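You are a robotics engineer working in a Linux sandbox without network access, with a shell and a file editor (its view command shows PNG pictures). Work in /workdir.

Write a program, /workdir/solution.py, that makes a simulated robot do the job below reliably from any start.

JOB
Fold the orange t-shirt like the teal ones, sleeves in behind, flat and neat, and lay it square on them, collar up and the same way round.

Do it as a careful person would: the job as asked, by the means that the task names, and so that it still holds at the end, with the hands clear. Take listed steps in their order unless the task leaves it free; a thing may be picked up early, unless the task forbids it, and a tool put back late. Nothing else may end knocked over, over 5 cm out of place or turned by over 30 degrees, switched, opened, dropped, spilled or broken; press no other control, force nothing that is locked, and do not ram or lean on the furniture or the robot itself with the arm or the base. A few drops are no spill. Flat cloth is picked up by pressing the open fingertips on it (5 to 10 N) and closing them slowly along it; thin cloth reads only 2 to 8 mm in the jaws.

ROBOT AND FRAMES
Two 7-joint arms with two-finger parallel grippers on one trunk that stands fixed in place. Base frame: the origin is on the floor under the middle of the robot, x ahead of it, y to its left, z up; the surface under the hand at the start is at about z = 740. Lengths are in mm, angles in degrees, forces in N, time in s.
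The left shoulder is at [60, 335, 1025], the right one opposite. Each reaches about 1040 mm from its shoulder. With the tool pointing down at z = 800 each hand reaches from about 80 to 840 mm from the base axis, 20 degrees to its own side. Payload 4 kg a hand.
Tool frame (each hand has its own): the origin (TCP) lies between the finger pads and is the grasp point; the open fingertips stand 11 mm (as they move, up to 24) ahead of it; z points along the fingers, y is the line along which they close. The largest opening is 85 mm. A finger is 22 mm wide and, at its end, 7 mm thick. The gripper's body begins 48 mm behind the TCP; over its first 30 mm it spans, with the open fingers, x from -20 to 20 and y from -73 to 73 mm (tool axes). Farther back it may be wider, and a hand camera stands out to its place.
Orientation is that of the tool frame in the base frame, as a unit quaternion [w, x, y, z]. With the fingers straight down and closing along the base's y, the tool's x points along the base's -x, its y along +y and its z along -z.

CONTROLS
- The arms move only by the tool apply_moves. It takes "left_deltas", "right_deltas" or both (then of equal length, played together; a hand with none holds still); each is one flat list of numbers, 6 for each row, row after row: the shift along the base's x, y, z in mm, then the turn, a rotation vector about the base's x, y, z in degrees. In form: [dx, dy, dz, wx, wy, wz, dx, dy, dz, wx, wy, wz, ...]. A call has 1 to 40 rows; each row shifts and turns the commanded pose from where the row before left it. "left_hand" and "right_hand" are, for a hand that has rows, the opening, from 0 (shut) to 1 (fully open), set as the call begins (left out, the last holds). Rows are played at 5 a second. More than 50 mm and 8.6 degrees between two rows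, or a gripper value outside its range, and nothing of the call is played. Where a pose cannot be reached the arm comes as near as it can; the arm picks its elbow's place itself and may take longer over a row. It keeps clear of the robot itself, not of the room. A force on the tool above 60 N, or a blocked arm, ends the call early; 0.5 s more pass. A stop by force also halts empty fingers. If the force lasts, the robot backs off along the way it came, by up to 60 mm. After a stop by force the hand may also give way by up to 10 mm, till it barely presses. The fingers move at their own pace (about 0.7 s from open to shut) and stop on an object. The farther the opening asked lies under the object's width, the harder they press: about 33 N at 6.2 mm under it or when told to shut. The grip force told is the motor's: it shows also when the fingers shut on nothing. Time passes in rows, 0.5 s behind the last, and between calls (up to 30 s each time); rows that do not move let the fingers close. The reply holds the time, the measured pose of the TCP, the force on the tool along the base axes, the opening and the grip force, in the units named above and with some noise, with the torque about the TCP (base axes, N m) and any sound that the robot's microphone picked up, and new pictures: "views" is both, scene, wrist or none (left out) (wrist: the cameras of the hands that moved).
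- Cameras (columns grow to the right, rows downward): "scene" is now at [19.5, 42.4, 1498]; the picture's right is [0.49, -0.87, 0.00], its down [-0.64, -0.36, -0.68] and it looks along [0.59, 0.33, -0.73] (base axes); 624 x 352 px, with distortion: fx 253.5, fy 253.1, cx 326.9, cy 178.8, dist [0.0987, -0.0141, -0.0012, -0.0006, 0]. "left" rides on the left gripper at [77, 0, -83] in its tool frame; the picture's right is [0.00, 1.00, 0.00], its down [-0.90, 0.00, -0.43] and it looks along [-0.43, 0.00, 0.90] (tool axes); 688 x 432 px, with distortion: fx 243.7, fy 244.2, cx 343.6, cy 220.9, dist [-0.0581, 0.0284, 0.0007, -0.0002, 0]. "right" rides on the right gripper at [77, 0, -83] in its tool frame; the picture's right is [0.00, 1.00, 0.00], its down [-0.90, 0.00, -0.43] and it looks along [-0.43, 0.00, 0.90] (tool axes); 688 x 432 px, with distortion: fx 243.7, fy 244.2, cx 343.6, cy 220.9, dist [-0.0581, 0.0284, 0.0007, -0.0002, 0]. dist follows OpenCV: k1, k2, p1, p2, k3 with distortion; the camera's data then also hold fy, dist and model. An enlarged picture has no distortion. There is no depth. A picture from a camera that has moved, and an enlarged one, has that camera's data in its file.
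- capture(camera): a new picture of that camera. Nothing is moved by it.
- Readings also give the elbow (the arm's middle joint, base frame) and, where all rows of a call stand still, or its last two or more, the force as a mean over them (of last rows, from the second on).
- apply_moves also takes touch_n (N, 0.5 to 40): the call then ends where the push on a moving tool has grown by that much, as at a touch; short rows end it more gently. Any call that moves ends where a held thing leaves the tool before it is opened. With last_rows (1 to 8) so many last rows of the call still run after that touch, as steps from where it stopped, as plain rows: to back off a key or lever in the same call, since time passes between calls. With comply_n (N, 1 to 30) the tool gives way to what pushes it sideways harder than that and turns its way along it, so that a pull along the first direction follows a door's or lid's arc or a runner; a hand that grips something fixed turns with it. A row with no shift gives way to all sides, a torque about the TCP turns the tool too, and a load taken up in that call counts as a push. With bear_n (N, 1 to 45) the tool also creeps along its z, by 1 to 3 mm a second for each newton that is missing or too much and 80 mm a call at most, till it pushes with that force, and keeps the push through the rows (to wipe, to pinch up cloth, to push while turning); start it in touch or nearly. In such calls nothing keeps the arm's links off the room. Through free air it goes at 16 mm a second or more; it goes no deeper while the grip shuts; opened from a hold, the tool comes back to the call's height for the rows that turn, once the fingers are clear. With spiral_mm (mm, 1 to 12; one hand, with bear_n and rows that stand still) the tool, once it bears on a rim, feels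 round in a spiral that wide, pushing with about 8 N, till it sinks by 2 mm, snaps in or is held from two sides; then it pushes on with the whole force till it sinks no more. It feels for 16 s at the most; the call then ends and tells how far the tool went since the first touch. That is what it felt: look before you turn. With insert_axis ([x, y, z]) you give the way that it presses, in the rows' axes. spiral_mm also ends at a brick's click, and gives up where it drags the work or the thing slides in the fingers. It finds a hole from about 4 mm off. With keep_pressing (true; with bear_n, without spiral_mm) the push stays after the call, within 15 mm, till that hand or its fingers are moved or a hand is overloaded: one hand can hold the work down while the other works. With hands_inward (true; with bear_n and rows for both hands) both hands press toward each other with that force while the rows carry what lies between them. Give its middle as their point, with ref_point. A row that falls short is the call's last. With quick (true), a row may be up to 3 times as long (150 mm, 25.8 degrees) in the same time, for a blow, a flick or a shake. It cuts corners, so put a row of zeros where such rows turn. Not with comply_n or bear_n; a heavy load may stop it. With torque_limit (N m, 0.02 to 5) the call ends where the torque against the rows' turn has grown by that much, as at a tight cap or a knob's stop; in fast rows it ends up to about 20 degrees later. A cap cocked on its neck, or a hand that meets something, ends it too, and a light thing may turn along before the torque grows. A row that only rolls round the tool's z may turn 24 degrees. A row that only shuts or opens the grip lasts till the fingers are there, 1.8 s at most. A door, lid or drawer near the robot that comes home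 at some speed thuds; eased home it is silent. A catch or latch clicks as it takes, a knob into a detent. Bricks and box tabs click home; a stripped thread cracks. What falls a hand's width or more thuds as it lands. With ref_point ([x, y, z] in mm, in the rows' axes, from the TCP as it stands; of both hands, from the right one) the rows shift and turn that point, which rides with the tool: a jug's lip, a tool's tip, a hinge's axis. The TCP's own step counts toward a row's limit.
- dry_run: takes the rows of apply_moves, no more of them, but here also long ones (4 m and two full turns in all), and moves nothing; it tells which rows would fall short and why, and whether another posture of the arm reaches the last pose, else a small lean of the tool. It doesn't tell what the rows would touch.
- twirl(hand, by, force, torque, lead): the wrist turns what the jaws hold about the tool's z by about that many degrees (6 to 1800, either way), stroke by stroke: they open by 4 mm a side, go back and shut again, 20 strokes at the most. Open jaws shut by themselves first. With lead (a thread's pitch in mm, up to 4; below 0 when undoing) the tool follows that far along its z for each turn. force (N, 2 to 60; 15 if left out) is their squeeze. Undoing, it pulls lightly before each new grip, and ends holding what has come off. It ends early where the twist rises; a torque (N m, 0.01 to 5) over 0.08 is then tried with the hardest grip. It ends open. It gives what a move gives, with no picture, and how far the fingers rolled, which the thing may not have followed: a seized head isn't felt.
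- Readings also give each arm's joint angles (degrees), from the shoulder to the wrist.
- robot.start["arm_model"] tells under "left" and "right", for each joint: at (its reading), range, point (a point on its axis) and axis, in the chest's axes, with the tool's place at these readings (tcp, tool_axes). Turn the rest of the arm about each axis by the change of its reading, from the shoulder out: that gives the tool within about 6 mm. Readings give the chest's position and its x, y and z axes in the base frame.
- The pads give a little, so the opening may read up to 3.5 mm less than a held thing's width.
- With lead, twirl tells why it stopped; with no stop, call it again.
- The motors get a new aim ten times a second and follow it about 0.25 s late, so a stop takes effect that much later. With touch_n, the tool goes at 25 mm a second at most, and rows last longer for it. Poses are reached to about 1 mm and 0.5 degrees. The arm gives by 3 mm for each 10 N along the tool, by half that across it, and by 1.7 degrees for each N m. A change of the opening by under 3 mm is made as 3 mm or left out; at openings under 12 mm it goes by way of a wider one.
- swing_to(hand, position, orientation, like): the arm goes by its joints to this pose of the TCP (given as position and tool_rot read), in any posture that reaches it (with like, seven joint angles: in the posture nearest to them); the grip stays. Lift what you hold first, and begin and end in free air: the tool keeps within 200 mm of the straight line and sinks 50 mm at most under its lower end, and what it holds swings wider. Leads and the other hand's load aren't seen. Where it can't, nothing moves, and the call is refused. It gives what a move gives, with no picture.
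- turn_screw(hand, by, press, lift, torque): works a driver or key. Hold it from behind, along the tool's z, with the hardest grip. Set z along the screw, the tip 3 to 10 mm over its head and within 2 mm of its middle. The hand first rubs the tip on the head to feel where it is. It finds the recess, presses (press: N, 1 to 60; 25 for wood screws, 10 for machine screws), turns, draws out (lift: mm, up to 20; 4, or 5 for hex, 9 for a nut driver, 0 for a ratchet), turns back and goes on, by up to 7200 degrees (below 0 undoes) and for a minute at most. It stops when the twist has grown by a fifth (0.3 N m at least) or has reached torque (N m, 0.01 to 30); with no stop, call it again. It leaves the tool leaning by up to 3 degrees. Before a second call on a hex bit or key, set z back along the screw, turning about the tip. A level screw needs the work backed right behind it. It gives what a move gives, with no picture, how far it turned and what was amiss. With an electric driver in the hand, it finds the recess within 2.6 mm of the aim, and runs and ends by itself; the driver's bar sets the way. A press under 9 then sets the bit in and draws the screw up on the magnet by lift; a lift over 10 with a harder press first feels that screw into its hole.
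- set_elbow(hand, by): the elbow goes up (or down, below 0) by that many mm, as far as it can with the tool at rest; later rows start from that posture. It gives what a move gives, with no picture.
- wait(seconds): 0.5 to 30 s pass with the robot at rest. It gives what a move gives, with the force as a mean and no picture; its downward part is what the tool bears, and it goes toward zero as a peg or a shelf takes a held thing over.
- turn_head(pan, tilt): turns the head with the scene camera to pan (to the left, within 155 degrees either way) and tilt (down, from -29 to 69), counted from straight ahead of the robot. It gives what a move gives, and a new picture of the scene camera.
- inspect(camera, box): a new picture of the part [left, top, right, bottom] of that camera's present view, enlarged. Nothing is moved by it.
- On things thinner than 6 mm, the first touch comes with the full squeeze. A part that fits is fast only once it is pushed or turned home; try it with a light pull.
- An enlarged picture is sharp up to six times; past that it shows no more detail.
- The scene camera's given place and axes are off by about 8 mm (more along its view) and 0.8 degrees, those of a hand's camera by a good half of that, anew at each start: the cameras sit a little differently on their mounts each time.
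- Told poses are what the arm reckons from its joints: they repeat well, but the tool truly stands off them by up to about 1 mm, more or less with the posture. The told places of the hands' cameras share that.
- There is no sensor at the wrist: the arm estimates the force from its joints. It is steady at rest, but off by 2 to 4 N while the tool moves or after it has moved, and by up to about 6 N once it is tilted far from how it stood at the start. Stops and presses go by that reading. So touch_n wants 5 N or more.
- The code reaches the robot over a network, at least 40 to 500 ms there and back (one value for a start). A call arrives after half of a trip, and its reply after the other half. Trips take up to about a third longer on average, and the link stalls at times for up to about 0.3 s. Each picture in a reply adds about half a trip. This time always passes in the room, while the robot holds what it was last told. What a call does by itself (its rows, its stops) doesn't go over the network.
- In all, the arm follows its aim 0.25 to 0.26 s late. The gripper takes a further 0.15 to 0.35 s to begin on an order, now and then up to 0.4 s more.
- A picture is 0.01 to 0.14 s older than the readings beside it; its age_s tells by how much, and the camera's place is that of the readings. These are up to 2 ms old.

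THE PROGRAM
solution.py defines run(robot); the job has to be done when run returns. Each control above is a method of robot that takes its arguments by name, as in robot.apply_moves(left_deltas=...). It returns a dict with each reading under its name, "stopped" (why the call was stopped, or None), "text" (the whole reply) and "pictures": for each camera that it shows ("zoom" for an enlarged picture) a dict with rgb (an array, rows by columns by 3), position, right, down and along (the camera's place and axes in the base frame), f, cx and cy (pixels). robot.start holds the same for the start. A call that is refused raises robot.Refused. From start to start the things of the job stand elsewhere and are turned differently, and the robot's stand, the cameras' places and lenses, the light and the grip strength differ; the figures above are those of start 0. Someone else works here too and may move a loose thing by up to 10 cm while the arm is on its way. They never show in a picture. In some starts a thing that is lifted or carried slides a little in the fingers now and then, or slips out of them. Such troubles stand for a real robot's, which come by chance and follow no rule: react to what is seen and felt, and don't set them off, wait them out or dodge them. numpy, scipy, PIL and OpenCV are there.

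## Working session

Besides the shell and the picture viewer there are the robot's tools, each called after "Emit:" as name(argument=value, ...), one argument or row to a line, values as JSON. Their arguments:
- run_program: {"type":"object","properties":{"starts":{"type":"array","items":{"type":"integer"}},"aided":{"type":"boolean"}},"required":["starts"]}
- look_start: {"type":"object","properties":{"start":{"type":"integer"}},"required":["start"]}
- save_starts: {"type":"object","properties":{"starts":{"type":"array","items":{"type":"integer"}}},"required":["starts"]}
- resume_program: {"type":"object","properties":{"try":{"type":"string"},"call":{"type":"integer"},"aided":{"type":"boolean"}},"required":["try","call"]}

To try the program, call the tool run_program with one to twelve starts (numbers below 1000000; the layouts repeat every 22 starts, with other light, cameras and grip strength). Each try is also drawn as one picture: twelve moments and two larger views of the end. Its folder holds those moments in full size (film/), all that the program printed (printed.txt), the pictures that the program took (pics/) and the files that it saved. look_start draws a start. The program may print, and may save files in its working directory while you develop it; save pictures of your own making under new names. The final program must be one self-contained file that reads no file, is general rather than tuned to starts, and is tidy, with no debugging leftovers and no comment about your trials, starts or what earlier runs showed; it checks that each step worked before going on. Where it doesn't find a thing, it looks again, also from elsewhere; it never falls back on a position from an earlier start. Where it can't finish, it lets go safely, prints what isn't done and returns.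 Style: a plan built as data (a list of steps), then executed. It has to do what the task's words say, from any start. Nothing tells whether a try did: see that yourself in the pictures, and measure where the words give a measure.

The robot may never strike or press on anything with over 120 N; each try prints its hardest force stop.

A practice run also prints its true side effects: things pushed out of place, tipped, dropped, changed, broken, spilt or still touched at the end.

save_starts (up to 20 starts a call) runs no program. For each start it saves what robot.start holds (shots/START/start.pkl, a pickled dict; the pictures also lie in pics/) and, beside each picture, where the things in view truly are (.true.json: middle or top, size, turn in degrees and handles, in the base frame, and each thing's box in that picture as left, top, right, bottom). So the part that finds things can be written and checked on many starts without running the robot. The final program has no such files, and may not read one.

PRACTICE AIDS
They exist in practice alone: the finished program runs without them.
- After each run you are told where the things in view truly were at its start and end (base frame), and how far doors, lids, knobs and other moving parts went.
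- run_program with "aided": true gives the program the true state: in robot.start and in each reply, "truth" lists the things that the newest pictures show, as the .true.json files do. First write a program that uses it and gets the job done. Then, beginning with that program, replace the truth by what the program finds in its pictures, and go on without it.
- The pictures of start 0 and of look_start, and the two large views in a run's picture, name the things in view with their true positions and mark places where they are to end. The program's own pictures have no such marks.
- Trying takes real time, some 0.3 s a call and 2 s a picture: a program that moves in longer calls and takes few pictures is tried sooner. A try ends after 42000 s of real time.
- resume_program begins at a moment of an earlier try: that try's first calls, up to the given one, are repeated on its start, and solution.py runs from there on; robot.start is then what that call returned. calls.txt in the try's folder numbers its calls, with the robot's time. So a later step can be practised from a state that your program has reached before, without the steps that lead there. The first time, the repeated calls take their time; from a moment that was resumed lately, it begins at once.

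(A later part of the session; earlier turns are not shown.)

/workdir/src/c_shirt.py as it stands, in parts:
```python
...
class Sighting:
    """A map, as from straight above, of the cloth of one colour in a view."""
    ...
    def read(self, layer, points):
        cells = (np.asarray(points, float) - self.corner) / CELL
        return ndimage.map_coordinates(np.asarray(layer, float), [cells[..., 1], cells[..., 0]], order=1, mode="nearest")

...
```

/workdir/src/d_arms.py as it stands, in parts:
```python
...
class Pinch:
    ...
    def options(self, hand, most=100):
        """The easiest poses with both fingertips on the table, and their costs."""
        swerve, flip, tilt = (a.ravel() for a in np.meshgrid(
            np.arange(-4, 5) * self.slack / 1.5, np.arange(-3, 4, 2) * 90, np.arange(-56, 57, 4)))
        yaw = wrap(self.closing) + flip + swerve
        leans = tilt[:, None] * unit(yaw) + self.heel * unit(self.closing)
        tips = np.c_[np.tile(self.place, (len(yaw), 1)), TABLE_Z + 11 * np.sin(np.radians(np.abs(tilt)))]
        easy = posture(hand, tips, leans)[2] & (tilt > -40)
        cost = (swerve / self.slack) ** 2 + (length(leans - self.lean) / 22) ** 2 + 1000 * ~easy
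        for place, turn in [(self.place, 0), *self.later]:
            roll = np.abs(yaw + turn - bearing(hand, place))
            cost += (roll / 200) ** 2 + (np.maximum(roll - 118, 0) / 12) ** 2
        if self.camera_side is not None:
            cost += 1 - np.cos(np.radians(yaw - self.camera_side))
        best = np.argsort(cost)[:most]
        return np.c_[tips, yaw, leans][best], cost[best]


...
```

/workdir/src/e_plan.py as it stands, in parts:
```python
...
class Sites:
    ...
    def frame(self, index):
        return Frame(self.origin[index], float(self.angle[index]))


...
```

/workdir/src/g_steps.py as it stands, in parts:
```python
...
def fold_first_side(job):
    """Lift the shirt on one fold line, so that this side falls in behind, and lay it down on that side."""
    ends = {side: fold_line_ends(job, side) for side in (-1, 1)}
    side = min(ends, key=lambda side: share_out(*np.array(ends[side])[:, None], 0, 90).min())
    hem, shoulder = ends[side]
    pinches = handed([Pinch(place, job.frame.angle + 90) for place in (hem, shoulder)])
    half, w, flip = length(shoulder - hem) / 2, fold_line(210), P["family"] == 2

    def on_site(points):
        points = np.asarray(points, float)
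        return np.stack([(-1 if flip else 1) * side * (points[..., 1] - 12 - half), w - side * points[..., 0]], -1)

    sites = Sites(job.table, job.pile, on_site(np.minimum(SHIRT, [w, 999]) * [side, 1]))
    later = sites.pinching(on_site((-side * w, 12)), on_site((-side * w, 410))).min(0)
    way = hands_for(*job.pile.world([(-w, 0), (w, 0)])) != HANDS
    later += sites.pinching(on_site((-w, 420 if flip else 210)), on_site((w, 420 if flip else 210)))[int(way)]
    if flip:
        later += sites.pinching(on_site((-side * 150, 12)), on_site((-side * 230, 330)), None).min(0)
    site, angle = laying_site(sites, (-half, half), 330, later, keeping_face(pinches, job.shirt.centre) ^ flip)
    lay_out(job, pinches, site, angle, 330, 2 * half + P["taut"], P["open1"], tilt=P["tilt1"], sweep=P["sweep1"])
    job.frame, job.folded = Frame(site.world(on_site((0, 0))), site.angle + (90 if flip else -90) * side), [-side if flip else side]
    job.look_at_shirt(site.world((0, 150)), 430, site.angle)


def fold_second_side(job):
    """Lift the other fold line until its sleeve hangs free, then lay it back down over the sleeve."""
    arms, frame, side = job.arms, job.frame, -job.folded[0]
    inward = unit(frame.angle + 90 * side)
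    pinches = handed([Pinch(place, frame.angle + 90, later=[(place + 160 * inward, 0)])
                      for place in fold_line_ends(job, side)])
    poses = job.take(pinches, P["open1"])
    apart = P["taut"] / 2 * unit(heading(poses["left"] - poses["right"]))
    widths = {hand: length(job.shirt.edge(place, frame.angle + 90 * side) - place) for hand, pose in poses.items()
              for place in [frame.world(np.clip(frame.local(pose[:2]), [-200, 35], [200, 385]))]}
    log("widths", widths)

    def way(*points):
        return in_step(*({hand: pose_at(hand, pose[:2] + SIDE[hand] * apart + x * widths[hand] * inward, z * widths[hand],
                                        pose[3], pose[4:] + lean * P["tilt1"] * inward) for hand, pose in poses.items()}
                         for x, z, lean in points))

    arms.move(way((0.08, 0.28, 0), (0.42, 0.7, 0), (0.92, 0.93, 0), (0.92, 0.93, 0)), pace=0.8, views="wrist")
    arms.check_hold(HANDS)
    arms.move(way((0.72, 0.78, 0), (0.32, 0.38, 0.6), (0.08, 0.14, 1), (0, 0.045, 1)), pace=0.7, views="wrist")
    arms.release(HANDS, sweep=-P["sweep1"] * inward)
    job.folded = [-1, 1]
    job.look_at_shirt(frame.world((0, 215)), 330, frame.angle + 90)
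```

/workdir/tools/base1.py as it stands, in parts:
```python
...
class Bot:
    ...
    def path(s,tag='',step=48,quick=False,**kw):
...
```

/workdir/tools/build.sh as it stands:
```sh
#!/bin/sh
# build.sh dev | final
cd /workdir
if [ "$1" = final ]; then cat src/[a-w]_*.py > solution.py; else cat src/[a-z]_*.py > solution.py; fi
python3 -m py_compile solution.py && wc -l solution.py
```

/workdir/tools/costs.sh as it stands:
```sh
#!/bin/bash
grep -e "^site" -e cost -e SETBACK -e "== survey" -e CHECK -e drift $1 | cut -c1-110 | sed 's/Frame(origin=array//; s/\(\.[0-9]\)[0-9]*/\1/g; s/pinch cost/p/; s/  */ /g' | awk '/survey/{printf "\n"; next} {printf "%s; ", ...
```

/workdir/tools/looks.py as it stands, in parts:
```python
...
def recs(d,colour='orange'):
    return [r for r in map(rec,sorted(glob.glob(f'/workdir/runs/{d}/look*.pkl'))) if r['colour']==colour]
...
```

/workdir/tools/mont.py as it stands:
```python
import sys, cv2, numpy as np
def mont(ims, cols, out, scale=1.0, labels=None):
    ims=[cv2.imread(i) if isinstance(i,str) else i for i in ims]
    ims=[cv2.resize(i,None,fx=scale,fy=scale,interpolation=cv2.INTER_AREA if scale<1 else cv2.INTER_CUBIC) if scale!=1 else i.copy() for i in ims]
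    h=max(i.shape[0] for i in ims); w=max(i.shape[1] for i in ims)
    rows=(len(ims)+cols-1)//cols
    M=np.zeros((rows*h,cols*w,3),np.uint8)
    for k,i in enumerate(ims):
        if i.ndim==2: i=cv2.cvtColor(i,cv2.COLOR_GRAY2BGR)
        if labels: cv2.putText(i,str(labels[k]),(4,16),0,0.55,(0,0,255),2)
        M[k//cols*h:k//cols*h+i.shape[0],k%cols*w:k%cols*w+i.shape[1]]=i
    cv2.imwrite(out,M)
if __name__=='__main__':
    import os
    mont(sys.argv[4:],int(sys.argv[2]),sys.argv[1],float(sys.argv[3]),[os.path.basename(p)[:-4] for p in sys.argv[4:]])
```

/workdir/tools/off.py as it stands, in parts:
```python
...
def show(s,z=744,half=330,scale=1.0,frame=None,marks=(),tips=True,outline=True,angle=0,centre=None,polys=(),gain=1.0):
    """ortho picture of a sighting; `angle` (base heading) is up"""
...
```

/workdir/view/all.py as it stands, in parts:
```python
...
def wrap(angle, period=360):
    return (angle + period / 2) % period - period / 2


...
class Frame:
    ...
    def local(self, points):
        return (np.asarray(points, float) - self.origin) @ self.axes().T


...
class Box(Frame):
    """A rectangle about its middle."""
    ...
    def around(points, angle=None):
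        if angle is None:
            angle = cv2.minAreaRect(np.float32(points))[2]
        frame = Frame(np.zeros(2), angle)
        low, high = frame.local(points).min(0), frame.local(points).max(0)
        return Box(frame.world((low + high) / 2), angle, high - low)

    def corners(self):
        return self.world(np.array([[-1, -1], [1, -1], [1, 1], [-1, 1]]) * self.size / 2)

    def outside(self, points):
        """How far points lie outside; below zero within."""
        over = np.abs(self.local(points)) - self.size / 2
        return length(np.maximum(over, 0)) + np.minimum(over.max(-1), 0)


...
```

```bash
cd /workdir && sed -i 's/roll - 118/roll - 128/' src/d_arms.py && sed -i 's/Pinch(place, job.frame.angle + 90) for/Pinch(place, job.frame.angle + 90, 9) for/; s/Pinch(place, frame.angle + 90, later=/Pinch(place, frame.angle + 90, 9, later=/' src/g_steps.py && python3 - <<'E'
p='/workdir/src/g_steps.py'; s=open(p).read()
s=s.replace("    if flip:\n        later +=","    later += (np.maximum(np.abs(wrap(sites.angle + (90 if flip else -90) * side - job.frame.angle)) - 95, 0) / 20) ** 2\n    if flip:\n        later +=")
open(p,'w').write(s)
E
tools/build.sh; python3 tools/mock.py 2 4 19 && tools/costs.sh /tmp/mock/log.txt
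```

```text
1264 solution.py
start 2
t 113.4 real 9 ['carry']
start 4
t 114.0 real 19 ['carry']
start 19
t 126.0 real 29 ['carry']

site ([330.3, 220.1]), angle=-15.0) 0 0.4; p 2.4; drift [0. 0.] 0.0; CHECK [] 97 0 None; site ([721.7, 71.8]), angle=165.0) 1 0.0; p 0.2; drift [-4. 0.] 0.0; CHECK [] 3 1455 [ 1.2 298.7]; site ([361.5, 128.9]), angle=-30.0) 0 0.7; p 1.6; drift [0. 0.] 0.0; CHECK [-1] 16 1403 [ 5.3 298.1]; p 0.2; drift [0. 0.] 0.0; CHECK [-1, 1] 10 1407 [ -0.4 299.1]; p 0.8; drift [0. 0.] 0.0; pile drift [0. 0.] 0.0; 
site ([330.3, 220.1]), angle=-15.0) 0 0.4; p 2.4; drift [0. 0.] 0.0; CHECK [] 97 0 None; site ([721.7, 71.8]), angle=165.0) 1 0.0; p 0.2; drift [-4. 0.] 0.0; CHECK [] 3 1458 [ 1.1 298.7]; site ([406.9, 188.7]), angle=-30.0) 0 0.7; p 1.7; drift [0. 0.] 0.0; CHECK [-1] 14 1406 [ -0.2 298.4]; p 0.2; drift [0. 0.] 0.0; CHECK [-1, 1] 14 1411 [ -0.6 299.5]; p 2.4; drift [0. 0.] 0.0; pile drift [0. 0.] 0.0; 
site ([380.3, 130.1]), angle=-15.0) 0 0.6; p 2.5; drift [0. 0.] 0.0; CHECK [] 96 0 None; site ([741.5, 29. ]), angle=150.0) 1 0.3; p 0.4; drift [-4. 0.] 0.0; CHECK [] 2 1451 [ 0.2 298.8]; site ([654.2, 129.3]), angle=-150.0) 1 0.4; p 0.5; drift [0. 0.] 0.0; CHECK [1] 13 1422 [ 3.3 298.2]; p 0.4; drift [0. 0.] 0.0; CHECK [-1, 1] 15 1411 [ -0.4 299.3]; p 0.4; drift [0. 0.] 0.0; p 1.3; drift [0. 0.] 0.0; pile drift [0. 0.] 0.0; 
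```

Emit:
run_program(
  starts=[2,4,5,6,13,15,17,8,19,21,10,12],
  aided=true,
)

```text
start 2: the program ran to its end; ended at 167 s after 63 calls; force stops 0; side effects: none; picture: runs/014_start2/film.png
truly, at the start (base frame, mm): orange t-shirt middle [522.0, 23.0, 775.0], its own corners (two of the hem, then the upper outer ends) [[534.0, -21.0, 743.0], [535.0, 20.0, 741.0], [587.0, 78.0, 741.0], [423.0, -10.0, 741.0]], the middle of its top edge [501.0, 74.0, 746.0], 21% lying open; folded teal t-shirt middle [393.0, -397.0, 771.0], turned -68.0 degrees; folded teal t-shirt middle [401.0, -389.0, 750.0], turned -71.0 degrees
truly, at the end (base frame, mm): orange t-shirt middle [481.0, 172.0, 745.0], its own corners (two of the hem, then the upper outer ends) [[232.0, 283.0, 742.0], [504.0, 441.0, 752.0], [647.0, 192.0, 741.0], [390.0, 41.0, 741.0]], the middle of its top edge [582.0, 1.0, 742.0], 91% lying open; folded teal t-shirt middle [393.0, -397.0, 771.0], turned -68.0 degrees; folded teal t-shirt middle [401.0, -389.0, 750.0], turned -71.0 degrees
Setback('late')
t 165.8 real 3470 ['hem']

start 4: the program ran to its end; ended at 182 s after 73 calls; force stops 0; side effects: none; picture: runs/014_start4/film.png
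truly, at the start (base frame, mm): orange t-shirt middle [495.0, 115.0, 775.0], its own corners (two of the hem, then the upper outer ends) [[510.0, 71.0, 743.0], [508.0, 113.0, 741.0], [556.0, 175.0, 741.0], [399.0, 75.0, 741.0]], the middle of its top edge [470.0, 164.0, 746.0], 21% lying open; folded teal t-shirt middle [443.0, -260.0, 771.0], turned -100.0 degrees; folded teal t-shirt middle [453.0, -262.0, 750.0], turned -103.0 degrees
truly, at the end (base frame, mm): orange t-shirt middle [421.0, -254.0, 797.0], its own corners (two of the hem, then the upper outer ends) [[520.0, -238.0, 787.0], [488.0, -317.0, 787.0], [481.0, -253.0, 799.0], [446.0, -264.0, 789.0]], the middle of its top edge [529.0, -279.0, 783.0], 27% lying open; folded teal t-shirt middle [443.0, -260.0, 771.0], turned -100.0 degrees; folded teal t-shirt middle [453.0, -262.0, 750.0], turned -103.0 degrees
t 181.5 real 3811 ['carry']

start 5: the program ran to its end; ended at 179 s after 72 calls; force stops 0; side effects: none; picture: runs/014_start5/film.png
truly, at the start (base frame, mm): orange t-shirt middle [589.0, -52.0, 775.0], its own corners (two of the hem, then the upper outer ends) [[586.0, -98.0, 743.0], [600.0, -59.0, 741.0], [668.0, -19.0, 741.0], [484.0, -54.0, 741.0]], the middle of its top edge [584.0, 3.0, 746.0], 20% lying open; folded teal t-shirt middle [563.0, -445.0, 771.0], turned -63.0 degrees; folded teal t-shirt middle [570.0, -440.0, 750.0], turned -66.0 degrees
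truly, at the end (base frame, mm): orange t-shirt middle [552.0, -449.0, 798.0], its own corners (two of the hem, then the upper outer ends) [[612.0, -382.0, 793.0], [645.0, -498.0, 799.0], [594.0, -413.0, 797.0], [585.0, -456.0, 787.0]], the middle of its top edge [642.0, -393.0, 783.0], 28% lying open; folded teal t-shirt middle [563.0, -445.0, 771.0], turned -63.0 degrees; folded teal t-shirt middle [570.0, -440.0, 750.0], turned -66.0 degrees
t 178.8 real 3893 ['carry']

start 6: the program ran to its end; ended at 156 s after 58 calls; force stops 0; side effects: none; picture: runs/014_start6/film.png
truly, at the start (base frame, mm): orange t-shirt middle [544.0, -128.0, 775.0], its own corners (two of the hem, then the upper outer ends) [[548.0, -174.0, 743.0], [557.0, -133.0, 741.0], [618.0, -85.0, 741.0], [441.0, -143.0, 741.0]], the middle of its top edge [532.0, -74.0, 746.0], 21% lying open; folded teal t-shirt middle [539.0, -402.0, 771.0], turned -95.0 degrees; folded teal t-shirt middle [549.0, -404.0, 750.0], turned -98.0 degrees
truly, at the end (base frame, mm): orange t-shirt middle [494.0, 55.0, 752.0], its own corners (two of the hem, then the upper outer ends) [[352.0, -132.0, 742.0], [438.0, -145.0, 742.0], [517.0, 161.0, 746.0], [542.0, 152.0, 741.0]], the middle of its top edge [606.0, 218.0, 742.0], 49% lying open; folded teal t-shirt middle [539.0, -402.0, 771.0], turned -95.0 degrees; folded teal t-shirt middle [549.0, -404.0, 750.0], turned -98.0 degrees
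Setback('the cloth cannot be reached there')
t 154.8 real 3318 ['carry']

start 13: the program ran to its end; ended at 166 s after 60 calls; force stops 0; side effects: none; picture: runs/014_start13/film.png
truly, at the start (base frame, mm): orange t-shirt middle [399.0, 56.0, 775.0], its own corners (two of the hem, then the upper outer ends) [[406.0, 10.0, 743.0], [411.0, 51.0, 741.0], [469.0, 104.0, 741.0], [297.0, 33.0, 741.0]], the middle of its top edge [383.0, 109.0, 746.0], 21% lying open; folded teal t-shirt middle [368.0, -247.0, 771.0], turned -91.0 degrees; folded teal t-shirt middle [378.0, -244.0, 750.0], turned -93.0 degrees
truly, at the end (base frame, mm): orange t-shirt middle [504.0, 8.0, 748.0], its own corners (two of the hem, then the upper outer ends) [[655.0, -155.0, 742.0], [687.0, -134.0, 742.0], [400.0, 47.0, 755.0], [447.0, 116.0, 747.0]], the middle of its top edge [373.0, 154.0, 742.0], 52% lying open; folded teal t-shirt middle [368.0, -247.0, 771.0], turned -91.0 degrees; folded teal t-shirt middle [378.0, -244.0, 750.0], turned -93.0 degrees
Setback('a move was stopped: stopped in row 11 (left hand): the arm was blocked (arm near the other arm); the commanded pose is now the measured one')
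t 165.2 real 3194 ['carry']

start 15: the program ran to its end; ended at 206 s after 70 calls; force stops 0; side effects: none; picture: runs/014_start15/film.png
truly, at the start (base frame, mm): orange t-shirt middle [451.0, 9.0, 775.0], its own corners (two of the hem, then the upper outer ends) [[443.0, -37.0, 743.0], [461.0, 1.0, 741.0], [532.0, 33.0, 741.0], [346.0, 18.0, 741.0]], the middle of its top edge [451.0, 64.0, 746.0], 20% lying open; folded teal t-shirt middle [521.0, -217.0, 771.0], turned -84.0 degrees; folded teal t-shirt middle [533.0, -209.0, 750.0], turned -87.0 degrees
truly, at the end (base frame, mm): orange t-shirt middle [511.0, -224.0, 797.0], its own corners (two of the hem, then the upper outer ends) [[592.0, -188.0, 790.0], [599.0, -249.0, 788.0], [560.0, -223.0, 796.0], [552.0, -260.0, 795.0]], the middle of its top edge [613.0, -213.0, 783.0], 25% lying open; folded teal t-shirt middle [521.0, -217.0, 771.0], turned -84.0 degrees; folded teal t-shirt middle [533.0, -209.0, 750.0], turned -87.0 degrees
t 204.4 real 4209 ['carry']

start 17: the program ran to its end; ended at 181 s after 65 calls; force stops 0; side effects: sample tee is still touched; picture: runs/014_start17/film.png
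truly, at the start (base frame, mm): orange t-shirt middle [474.0, -55.0, 775.0], its own corners (two of the hem, then the upper outer ends) [[488.0, -99.0, 743.0], [487.0, -58.0, 741.0], [536.0, 4.0, 741.0], [377.0, -94.0, 741.0]], the middle of its top edge [450.0, -5.0, 746.0], 20% lying open; folded teal t-shirt middle [398.0, -464.0, 771.0], turned -83.0 degrees; folded teal t-shirt middle [409.0, -454.0, 750.0], turned -85.0 degrees
truly, at the end (base frame, mm): orange t-shirt middle [395.0, -461.0, 809.0], its own corners (two of the hem, then the upper outer ends) [[450.0, -432.0, 784.0], [454.0, -480.0, 789.0], [452.0, -422.0, 800.0], [408.0, -475.0, 787.0]], the middle of its top edge [492.0, -455.0, 783.0], 22% lying open; folded teal t-shirt middle [398.0, -464.0, 771.0], turned -83.0 degrees; folded teal t-shirt middle [409.0, -454.0, 750.0], turned -85.0 degrees
Setback('the left hand fell short')
t 180.5 real 3852 ['carry']

start 8: the program ran to its end; ended at 166 s after 60 calls; force stops 0; side effects: none; picture: runs/014_start8/film.png
truly, at the start (base frame, mm): orange t-shirt middle [599.0, -27.0, 775.0], its own corners (two of the hem, then the upper outer ends) [[617.0, -69.0, 743.0], [611.0, -28.0, 741.0], [653.0, 38.0, 741.0], [506.0, -77.0, 741.0]], the middle of its top edge [569.0, 19.0, 746.0], 21% lying open; folded teal t-shirt middle [568.0, -392.0, 771.0], turned -60.0 degrees; folded teal t-shirt middle [574.0, -387.0, 750.0], turned -63.0 degrees
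truly, at the end (base frame, mm): orange t-shirt middle [585.0, 107.0, 748.0], its own corners (two of the hem, then the upper outer ends) [[467.0, -80.0, 742.0], [474.0, -94.0, 741.0], [617.0, 226.0, 746.0], [701.0, 177.0, 742.0]], the middle of its top edge [692.0, 271.0, 742.0], 48% lying open; folded teal t-shirt middle [568.0, -392.0, 771.0], turned -60.0 degrees; folded teal t-shirt middle [574.0, -387.0, 750.0], turned -63.0 degrees
Setback('the cloth cannot be reached there')
t 164.7 real 3498 ['carry']

start 19: the program ran to its end; ended at 190 s after 81 calls; force stops 0; side effects: none; picture: runs/014_start19/film.png
truly, at the start (base frame, mm): orange t-shirt middle [558.0, 63.0, 775.0], its own corners (two of the hem, then the upper outer ends) [[560.0, 17.0, 743.0], [569.0, 57.0, 741.0], [632.0, 104.0, 741.0], [454.0, 50.0, 741.0]], the middle of its top edge [547.0, 117.0, 746.0], 21% lying open; folded teal t-shirt middle [551.0, -333.0, 771.0], turned -74.0 degrees; folded teal t-shirt middle [560.0, -322.0, 750.0], turned -77.0 degrees
truly, at the end (base frame, mm): orange t-shirt middle [542.0, -335.0, 797.0], its own corners (two of the hem, then the upper outer ends) [[616.0, -307.0, 792.0], [618.0, -324.0, 792.0], [531.0, -371.0, 790.0], [588.0, -387.0, 797.0]], the middle of its top edge [643.0, -330.0, 783.0], 22% lying open; folded teal t-shirt middle [551.0, -333.0, 771.0], turned -74.0 degrees; folded teal t-shirt middle [560.0, -322.0, 750.0], turned -77.0 degrees
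t 189.7 real 4296 ['carry']

start 21: the program ran to its end; ended at 194 s after 78 calls; force stops 0; side effects: none; picture: runs/014_start21/film.png
truly, at the start (base frame, mm): orange t-shirt middle [584.0, -9.0, 775.0], its own corners (two of the hem, then the upper outer ends) [[582.0, -55.0, 743.0], [595.0, -16.0, 741.0], [662.0, 25.0, 741.0], [480.0, -13.0, 741.0]], the middle of its top edge [578.0, 46.0, 746.0], 21% lying open; folded teal t-shirt middle [495.0, -429.0, 771.0], turned -78.0 degrees; folded teal t-shirt middle [506.0, -417.0, 750.0], turned -81.0 degrees
truly, at the end (base frame, mm): orange t-shirt middle [490.0, -440.0, 801.0], its own corners (two of the hem, then the upper outer ends) [[575.0, -401.0, 783.0], [568.0, -471.0, 818.0], [545.0, -420.0, 796.0], [462.0, -403.0, 818.0]], the middle of its top edge [509.0, -367.0, 786.0], 22% lying open; folded teal t-shirt middle [495.0, -429.0, 771.0], turned -78.0 degrees; folded teal t-shirt middle [506.0, -417.0, 750.0], turned -81.0 degrees
Setback('the left hand fell short')
t 193.9 real 4244 ['carry']

start 10: the program ran to its end; ended at 237 s after 88 calls; force stops 0; side effects: sample tee is still touched; picture: runs/014_start10/film.png
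truly, at the start (base frame, mm): orange t-shirt middle [537.0, -62.0, 775.0], its own corners (two of the hem, then the upper outer ends) [[523.0, -106.0, 743.0], [546.0, -71.0, 741.0], [621.0, -50.0, 741.0], [435.0, -37.0, 741.0]], the middle of its top edge [546.0, -7.0, 746.0], 20% lying open; folded teal t-shirt middle [457.0, -376.0, 771.0], turned -81.0 degrees; folded teal t-shirt middle [468.0, -364.0, 750.0], turned -83.0 degrees
truly, at the end (base frame, mm): orange t-shirt middle [335.0, -389.0, 907.0], its own corners (two of the hem, then the upper outer ends) [[426.0, -427.0, 901.0], [395.0, -384.0, 921.0], [307.0, -416.0, 878.0], [334.0, -424.0, 962.0]], the middle of its top edge [399.0, -374.0, 933.0], 15% lying open; folded teal t-shirt middle [457.0, -376.0, 771.0], turned -81.0 degrees; folded teal t-shirt middle [468.0, -364.0, 750.0], turned -83.0 degrees
Setback('the left hand fell short')
t 236.6 real 4636 ['carry']

start 12: the program ran to its end; ended at 169 s after 73 calls; force stops 0; side effects: sample tee is still touched; picture: runs/014_start12/film.png
truly, at the start (base frame, mm): orange t-shirt middle [521.0, -33.0, 775.0], its own corners (two of the hem, then the upper outer ends) [[520.0, -79.0, 743.0], [533.0, -40.0, 741.0], [599.0, 3.0, 741.0], [417.0, -39.0, 741.0]], the middle of its top edge [514.0, 22.0, 746.0], 20% lying open; folded teal t-shirt middle [504.0, -421.0, 771.0], turned -83.0 degrees; folded teal t-shirt middle [516.0, -411.0, 750.0], turned -85.0 degrees
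truly, at the end (base frame, mm): orange t-shirt middle [632.0, -91.0, 756.0], its own corners (two of the hem, then the upper outer ends) [[671.0, -173.0, 744.0], [642.0, -146.0, 748.0], [640.0, -61.0, 751.0], [620.0, -109.0, 764.0]], the middle of its top edge [686.0, -178.0, 746.0], 22% lying open; folded teal t-shirt middle [516.0, -411.0, 750.0], turned -85.0 degrees; folded teal t-shirt middle [504.0, -421.0, 771.0], turned -83.0 degrees
Setback('no cloth in the left hand')
t 168.8 real 3710 ['carry']
```

```bash
cd /workdir && cp src/y_exp.py tools/y_exp_014.py && cat > tools/rows.py <<'E'
"""one row of looks per run"""
exec(open('/workdir/tools/looks.py').read().split("if __name__")[0])
import argparse
a=argparse.ArgumentParser(); a.add_argument('run'); a.add_argument('starts',nargs='*'); a.add_argument('-s',type=float,default=0.8); a.add_argument('-c',type=int,default=8)
a=a.parse_args(); ims=[];L=[]
for d in [f'{a.run}_start{k}' for k in a.starts] or sorted((os.path.basename(p) for p in glob.glob(f'/workdir/runs/{a.run}_*')),key=lambda d:int(d.split('start')[1])):
    for r in recs(d)[1:]:
        s=Sighting(r['zview'],'orange',r['near']); t=r['truth']
        ims.append(show(s,half=290,scale=a.s,marks=t['own_corners'] if t else (),outline=False,tips=False,gain=1.15,centre=Box.around(s.outline).origin)); L.append(d.split('start')[1]+' '+r['path'][-6:-4]+' '+r['step'][:12])
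    while len(ims)%a.c: ims.append(np.zeros((2,2,3),np.uint8)); L.append('')
mont(ims,a.c,'/workdir/view/a.png',1,L)
E
cat > tools/ends.py <<'E'
"""last look of each run over the pile"""
exec(open('/workdir/tools/looks.py').read().split("if __name__")[0])
ims=[];L=[]
for d in sorted((os.path.basename(p) for a in sys.argv[1:] for p in glob.glob(f'/workdir/runs/{a}*')),key=lambda d:int(d.split('start')[1])):
  for r in recs(d):
    T=Box(np.array(r['pile'][0]),r['pile'][1],np.array([189,229.]))
    if T.outside(r['near'])>0: continue
    s=Sighting(r['zview'],'orange',r['near'],792); o=T.local(s.outline); b=Box.around(s.outline)
    print(d,r['path'][-6:-4],o.min(0),o.max(0),'size',np.sort(b.size),'turn %.0f fill %.2f'%(wrap(b.angle-T.angle,90),s.area/b.size.prod()),'print',len(s.print),T.local(s.print.mean(0)) if len(s.print) else '',r['truth'] and r['truth']['top_z'])
    ims.append(show(s,792,150,2.2,angle=T.angle,centre=T.origin,polys=[T.corners()],tips=False,outline=False,gain=1.25)); L.append(d.split('start')[1]+' '+r['path'][-6:-4])
mont(ims,min(6,len(ims)),'/workdir/view/b.png',1,L)
E
python3 tools/rows.py 014 2 4 5 6 13 15 17 8 -s 0.9 -c 7; python3 tools/ends.py 014
```

```text
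014_start4 07 [ -94.9 -123. ] [104.  100.9] size [198.8 223.4] turn 0 fill 0.90 print 1129 [ 12.  -36.4] 826.0
014_start5 07 [-100.6 -114.7] [113.2 108.1] size [213.7 222.8] turn -0 fill 0.87 print 1140 [  1.9 -25.1] 821.0
014_start15 07 [ -87.2 -117. ] [105.5 105.5] size [192.6 222.6] turn -1 fill 0.86 print 1007 [ 15.6 -27.8] 820.0
014_start19 08 [ -92.5 -110.9] [ 92.7 111.7] size [163.6 217. ] turn -8 fill 0.91 print 806 [ -0.1 -23.3] 826.0
```

View /workdir/view/a.png

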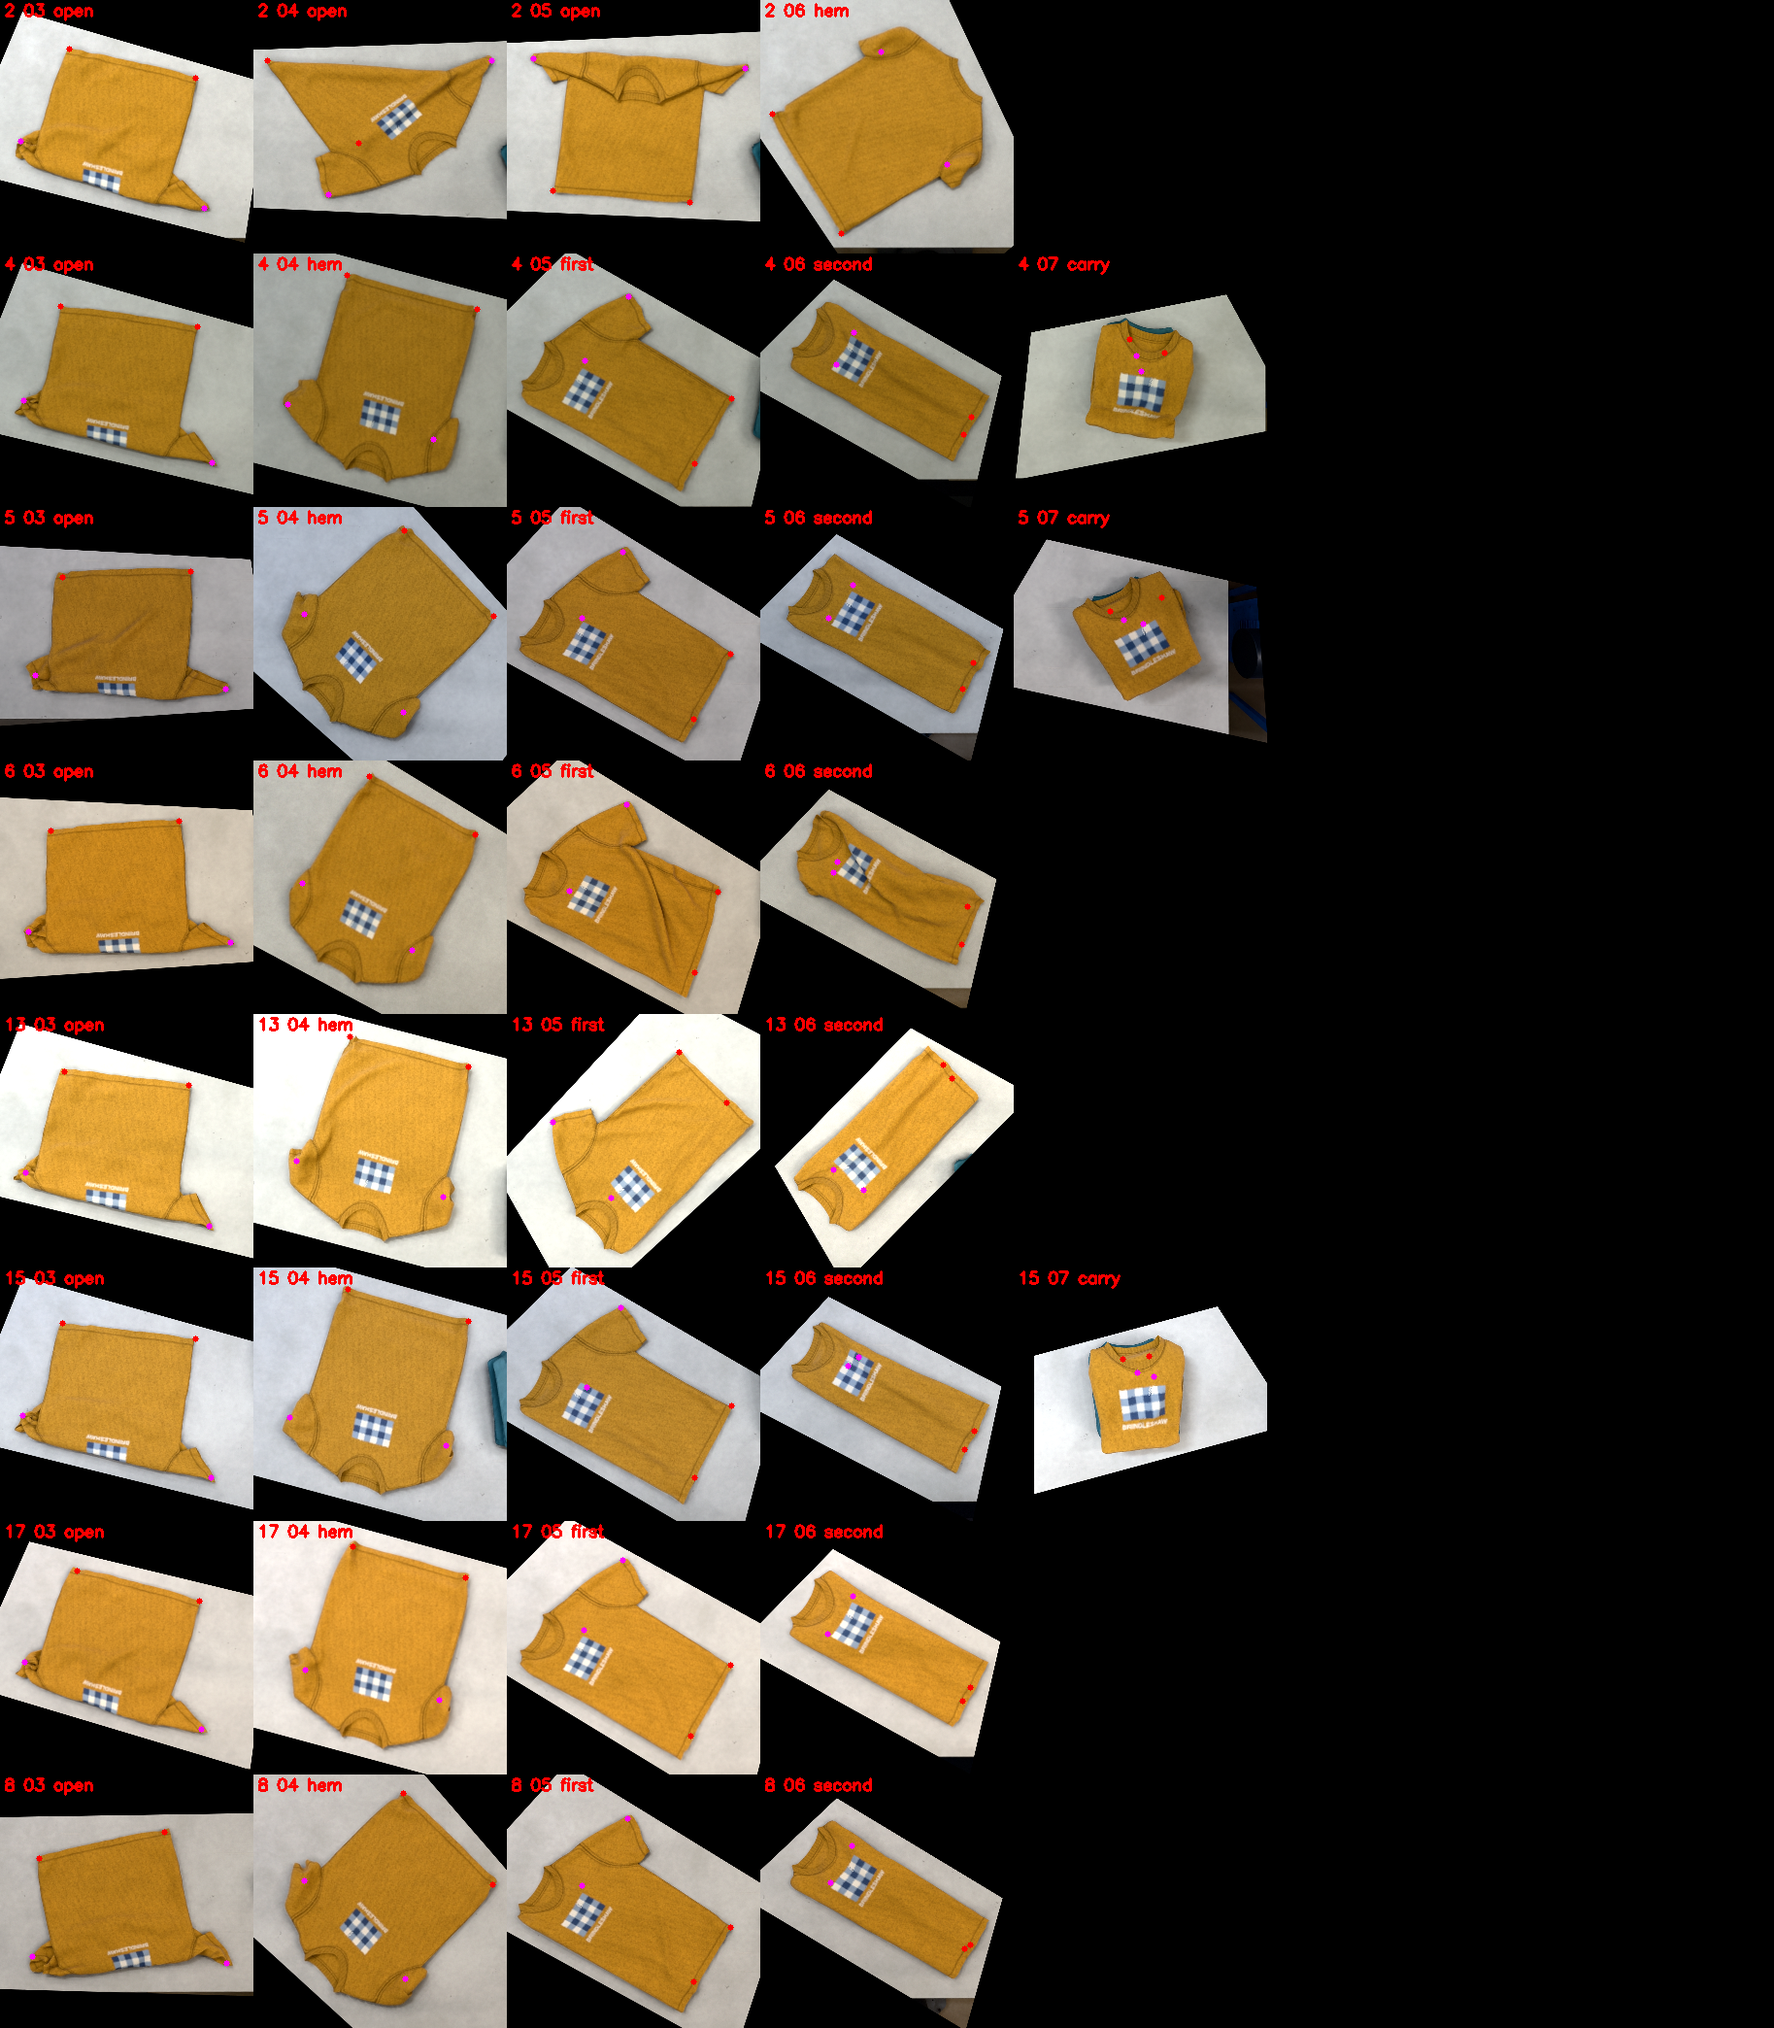

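View /workdir/view/b.png

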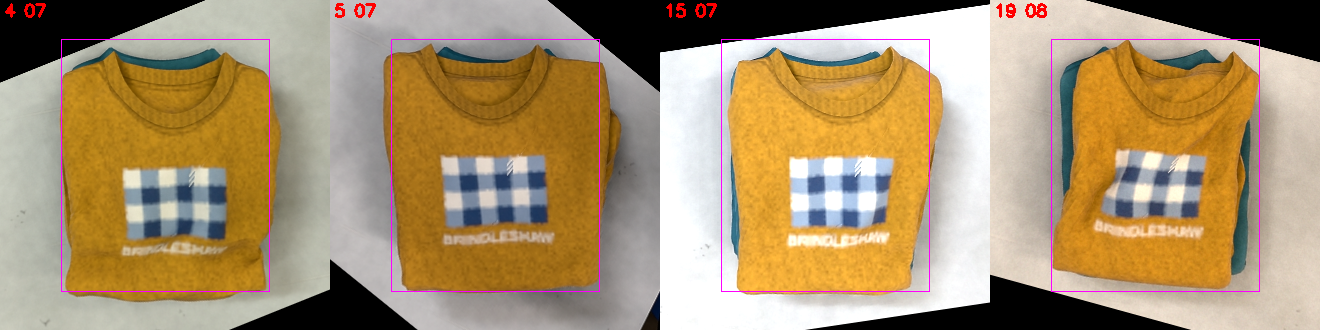

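```bash
cd /workdir && for k in 4 5 15; do ls runs/014_start$k/pics/*.png | tail -9 | head -7; done > /tmp/l; python3 - <<'E'
import sys; sys.path.insert(0,'tools')
from mont import *
L=open('/tmp/l').read().split(); L=[p for i,p in enumerate(L) if i%7 in (0,1,3,4,5,6)]
mont(L,6,'view/a.png',0.48,[p.split('start')[1] for p in L])
E
for k in 4 13 17 6 8; do echo == $k; grep -v -e LOOK -e capture -e inspect -e File -e '^  ' -e Trace runs/014_start$k/log.txt | sed -n '/== carry/,$p' | cut -c1-190 | sed 's/\[[0-9]*s t=/[/'; done; grep -h FIT runs/014_start*/log.txt | sed 's/.*misfit=np.float64(//' | cut -c1-4,19-90 | tr -d "' " | tr '\n' ' '
```

```text
== 4
== carry
carry Frame(origin=array([484.3, 244.7]), angle=59.48196244607962) {'left': array([ -54.5, -113. ]), 'right': array([  54.5, -113. ])} -70.39834428201712
pinch cost 2.5469900030615147
#61 [152.4] mv12 l:[380,175,70,-30,0,0] F[1,2,0] w85.1 j3=-16 r:[473,119,76,-31,-24,14] F[-2,1,2] w84.8 j3=-10 
drift [-4.  0.] 0.0
#62 [154.0] mv3 l:[380,175,6,-30,0,0] F[0,1,-2] w59.9 j3=-11 r:[474,120,10,-31,-24,14] F[-1,0,2] w59.9 j3=-10 
#63 [155.0] mv2 bear_n l:[380,175,-1,-31,0,0] F[2,1,9] w60.5 j3=-10 r:[473,122,5,-31,-24,14] F[0,0,3] w59.9 j3=-10 
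#64 [160.5] mv1 bear_n l:[381,174,4,-31,0,0] F[1,0,10] w7.3 j3=-11 r:[470,124,7,-30,-24,14] F[-2,-2,11] w5.9 j3=-10 
#65 [163.3] mv10 l:[379,176,276,-30,0,0] F[2,2,-2] w6.7 j3=-19 r:[473,118,272,-31,-20,16] F[-1,0,1] w4.8 j3=-10 
#66 [167.6] mv17 l:[587,-232,281,-101,16,-20] F[2,3,-1] w6.4 j3=-29 r:[566,-340,282,-101,5,27] F[-1,2,1] w4.8 j3=8 
pile drift [0. 0.] 0.0
#67 [171.8] mv17 l:[362,-189,57,-101,25,-5] F[1,3,0] w6.4 j3=-10 r:[344,-295,58,-101,12,40] F[2,0,7] w4.8 j3=-1 
#68 [173.3] mv1 l:[363,-190,56,-101,25,-5] F[2,3,-2] w30.5 j3=-10 r:[343,-295,57,-101,12,40] F[0,0,5] w30.0 j3=-1 
#69 [174.6] mv3 l:[350,-187,131,-101,25,-5] F[0,2,-2] w30.5 j3=-14 r:[337,-316,125,-101,12,44] F[-3,1,1] w30.0 j3=4 
#70 [178.9] mv13 l:[380,350,300,2,0,0] F[0,1,-2] w85.1 j3=17 r:[394,-270,300,11,0,0] F[-2,0,2] w85.1 j3=-66 
#71 [181.5] swing_to r:[393,-270,300,11,0,0] F[-2,-1,1] w85.1 j3=-25 
== 13
== carry
carry Frame(origin=array([435.3,  73.1]), angle=135.0574397137966) {'left': array([ -64., -113.]), 'right': array([  64., -113.])} -135.0574397137966
pinch cost 1.0358633222529052
#60 [165.2] mv13 l:[386,13,125,58,6,7] F[0,1,1] w85.1 j3=-24 r:[604,45,128,44,2,-3] F[0,-1,-4] w84.7 j3=-64 stopped in row 11 (left hand): the arm was blocked (arm near the other arm
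<run_path>.Setback: a move was stopped: stopped in row 11 (left hand): the arm was blocked (arm near the other arm); the commanded pose is now the measured one

== 17
== carry
carry Frame(origin=array([504.8, 157.1]), angle=60.45045429223285) {'left': array([ -54.5, -113. ]), 'right': array([  54.5, -113. ])} -53.16299110406146
pinch cost 1.8226165936655472
#59 [159.1] mv11 l:[402,85,70,-30,3,-2] F[0,-2,0] w85.2 j3=-20 r:[496,33,74,-30,-21,12] F[0,-1,1] w84.7 j3=20 
drift [-4.  0.] 0.0
#60 [161.0] mv3 l:[402,85,7,-30,4,-2] F[0,0,2] w60.5 j3=-14 r:[497,31,10,-29,-21,12] F[1,-1,1] w60.0 j3=18 
#61 [162.2] mv2 bear_n l:[402,86,4,-30,3,-2] F[0,0,2] w60.5 j3=-14 r:[496,33,7,-30,-21,12] F[2,-1,1] w60.0 j3=18 
#62 [168.0] mv1 bear_n l:[402,85,5,-29,4,-2] F[2,-2,7] w5.3 j3=-14 r:[496,34,7,-30,-21,12] F[2,-1,6] w6.0 j3=18 
#63 [171.2] mv10 l:[405,84,278,-30,7,-4] F[1,-2,-1] w5.3 j3=-25 r:[492,34,278,-30,-21,12] F[0,0,0] w6.0 j3=18 
#64 [176.4] mv18 l:[525,-395,281,-82,20,-32] F[0,-3,1] w5.3 j3=-31 r:[537,-492,282,-82,-3,24] F[0,-1,0] w5.3 j3=35 
pile drift [0. 0.] 0.0
#65 [180.5] mv15 l:[336,-419,109,-83,23,-13] F[0,-1,0] w5.3 j3=-17 r:[338,-517,97,-83,17,26] F[0,0,1] w5.3 j3=35  left hand out of rea: row 13 (row 13: the arm would meet the other a
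<run_path>.Setback: the left hand fell short

== 6
== carry
carry Frame(origin=array([529.5, 138.8]), angle=60.27036360399171) {'left': array([ -38., -113.]), 'right': array([  38., -113.])} -65.47986677781984
pinch cost 1004.789597280736
<run_path>.Setback: the cloth cannot be reached there

== 8
== carry
carry Frame(origin=array([637.2, 191. ]), angle=58.56263764484743) {'left': array([ -45., -113.]), 'right': array([  45., -113.])} -28.659958201488053
pinch cost 1009.2043448030117
<run_path>.Setback: the cloth cannot be reached there

FIT 0.93))[(hem,-1),(hem,1),(cuff,1)] 0.27))[(hem,-1),(hem,1),(cuff,-1)] 0.274))[(hem,-1),(hem,1),(cuff,1)] FIT 0.276))[(hem,-1),(hem,1),(cuff,-1)] 0.206))[(hem,-1),(hem,1)] FIT 0.198))[(hem,-1),(hem,1),(cuff,-1)] 0.27))[(hem,-1),(hem,1)] FIT 0.146))[(hem,-1),(hem,1),(cuff,-1)] 0.29))[(hem,-1),(hem,1)] FIT 0.204))[(hem,-1),(hem,1),(cuff,-1)] 0.304))[(hem,-1),(hem,1)] FIT 0.155))[(hem,-1),(hem,1),(cuff,-1)] 0.285))[(hem,-1),(hem,1)] FIT 1.29))[] 0.256))[(hem,1),(cuff,-1),(cuff,1)] 0.098))[(hem,-1),(hem,1),(cuff,-1),(cuff,1)] 0.266))[(hem,-1),(hem,1)] FIT 0.178))[(hem,-1),(hem,1),(cuff,-1)] 0.21))[(hem,-1),(hem,1),(cuff,1)] FIT 0.165))[(hem,-1),(hem,1),(cuff,-1)] 0.18))[(hem,-1),(hem,1),(cuff,1)] FIT 0.227))[(hem,-1),(hem,1),(cuff,-1),(cuff,1)] 0.33))[(hem,-1),(hem,1)] FIT 0.15))[(hem,-1),(hem,1),(cuff,-1),(cuff,1)] 0.37))[(hem,-1),(hem,1)] FIT 0.19))[(hem,-1),(hem,1),(cuff,-1)] 0.26))[(hem,-1),(hem,1)] 
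```

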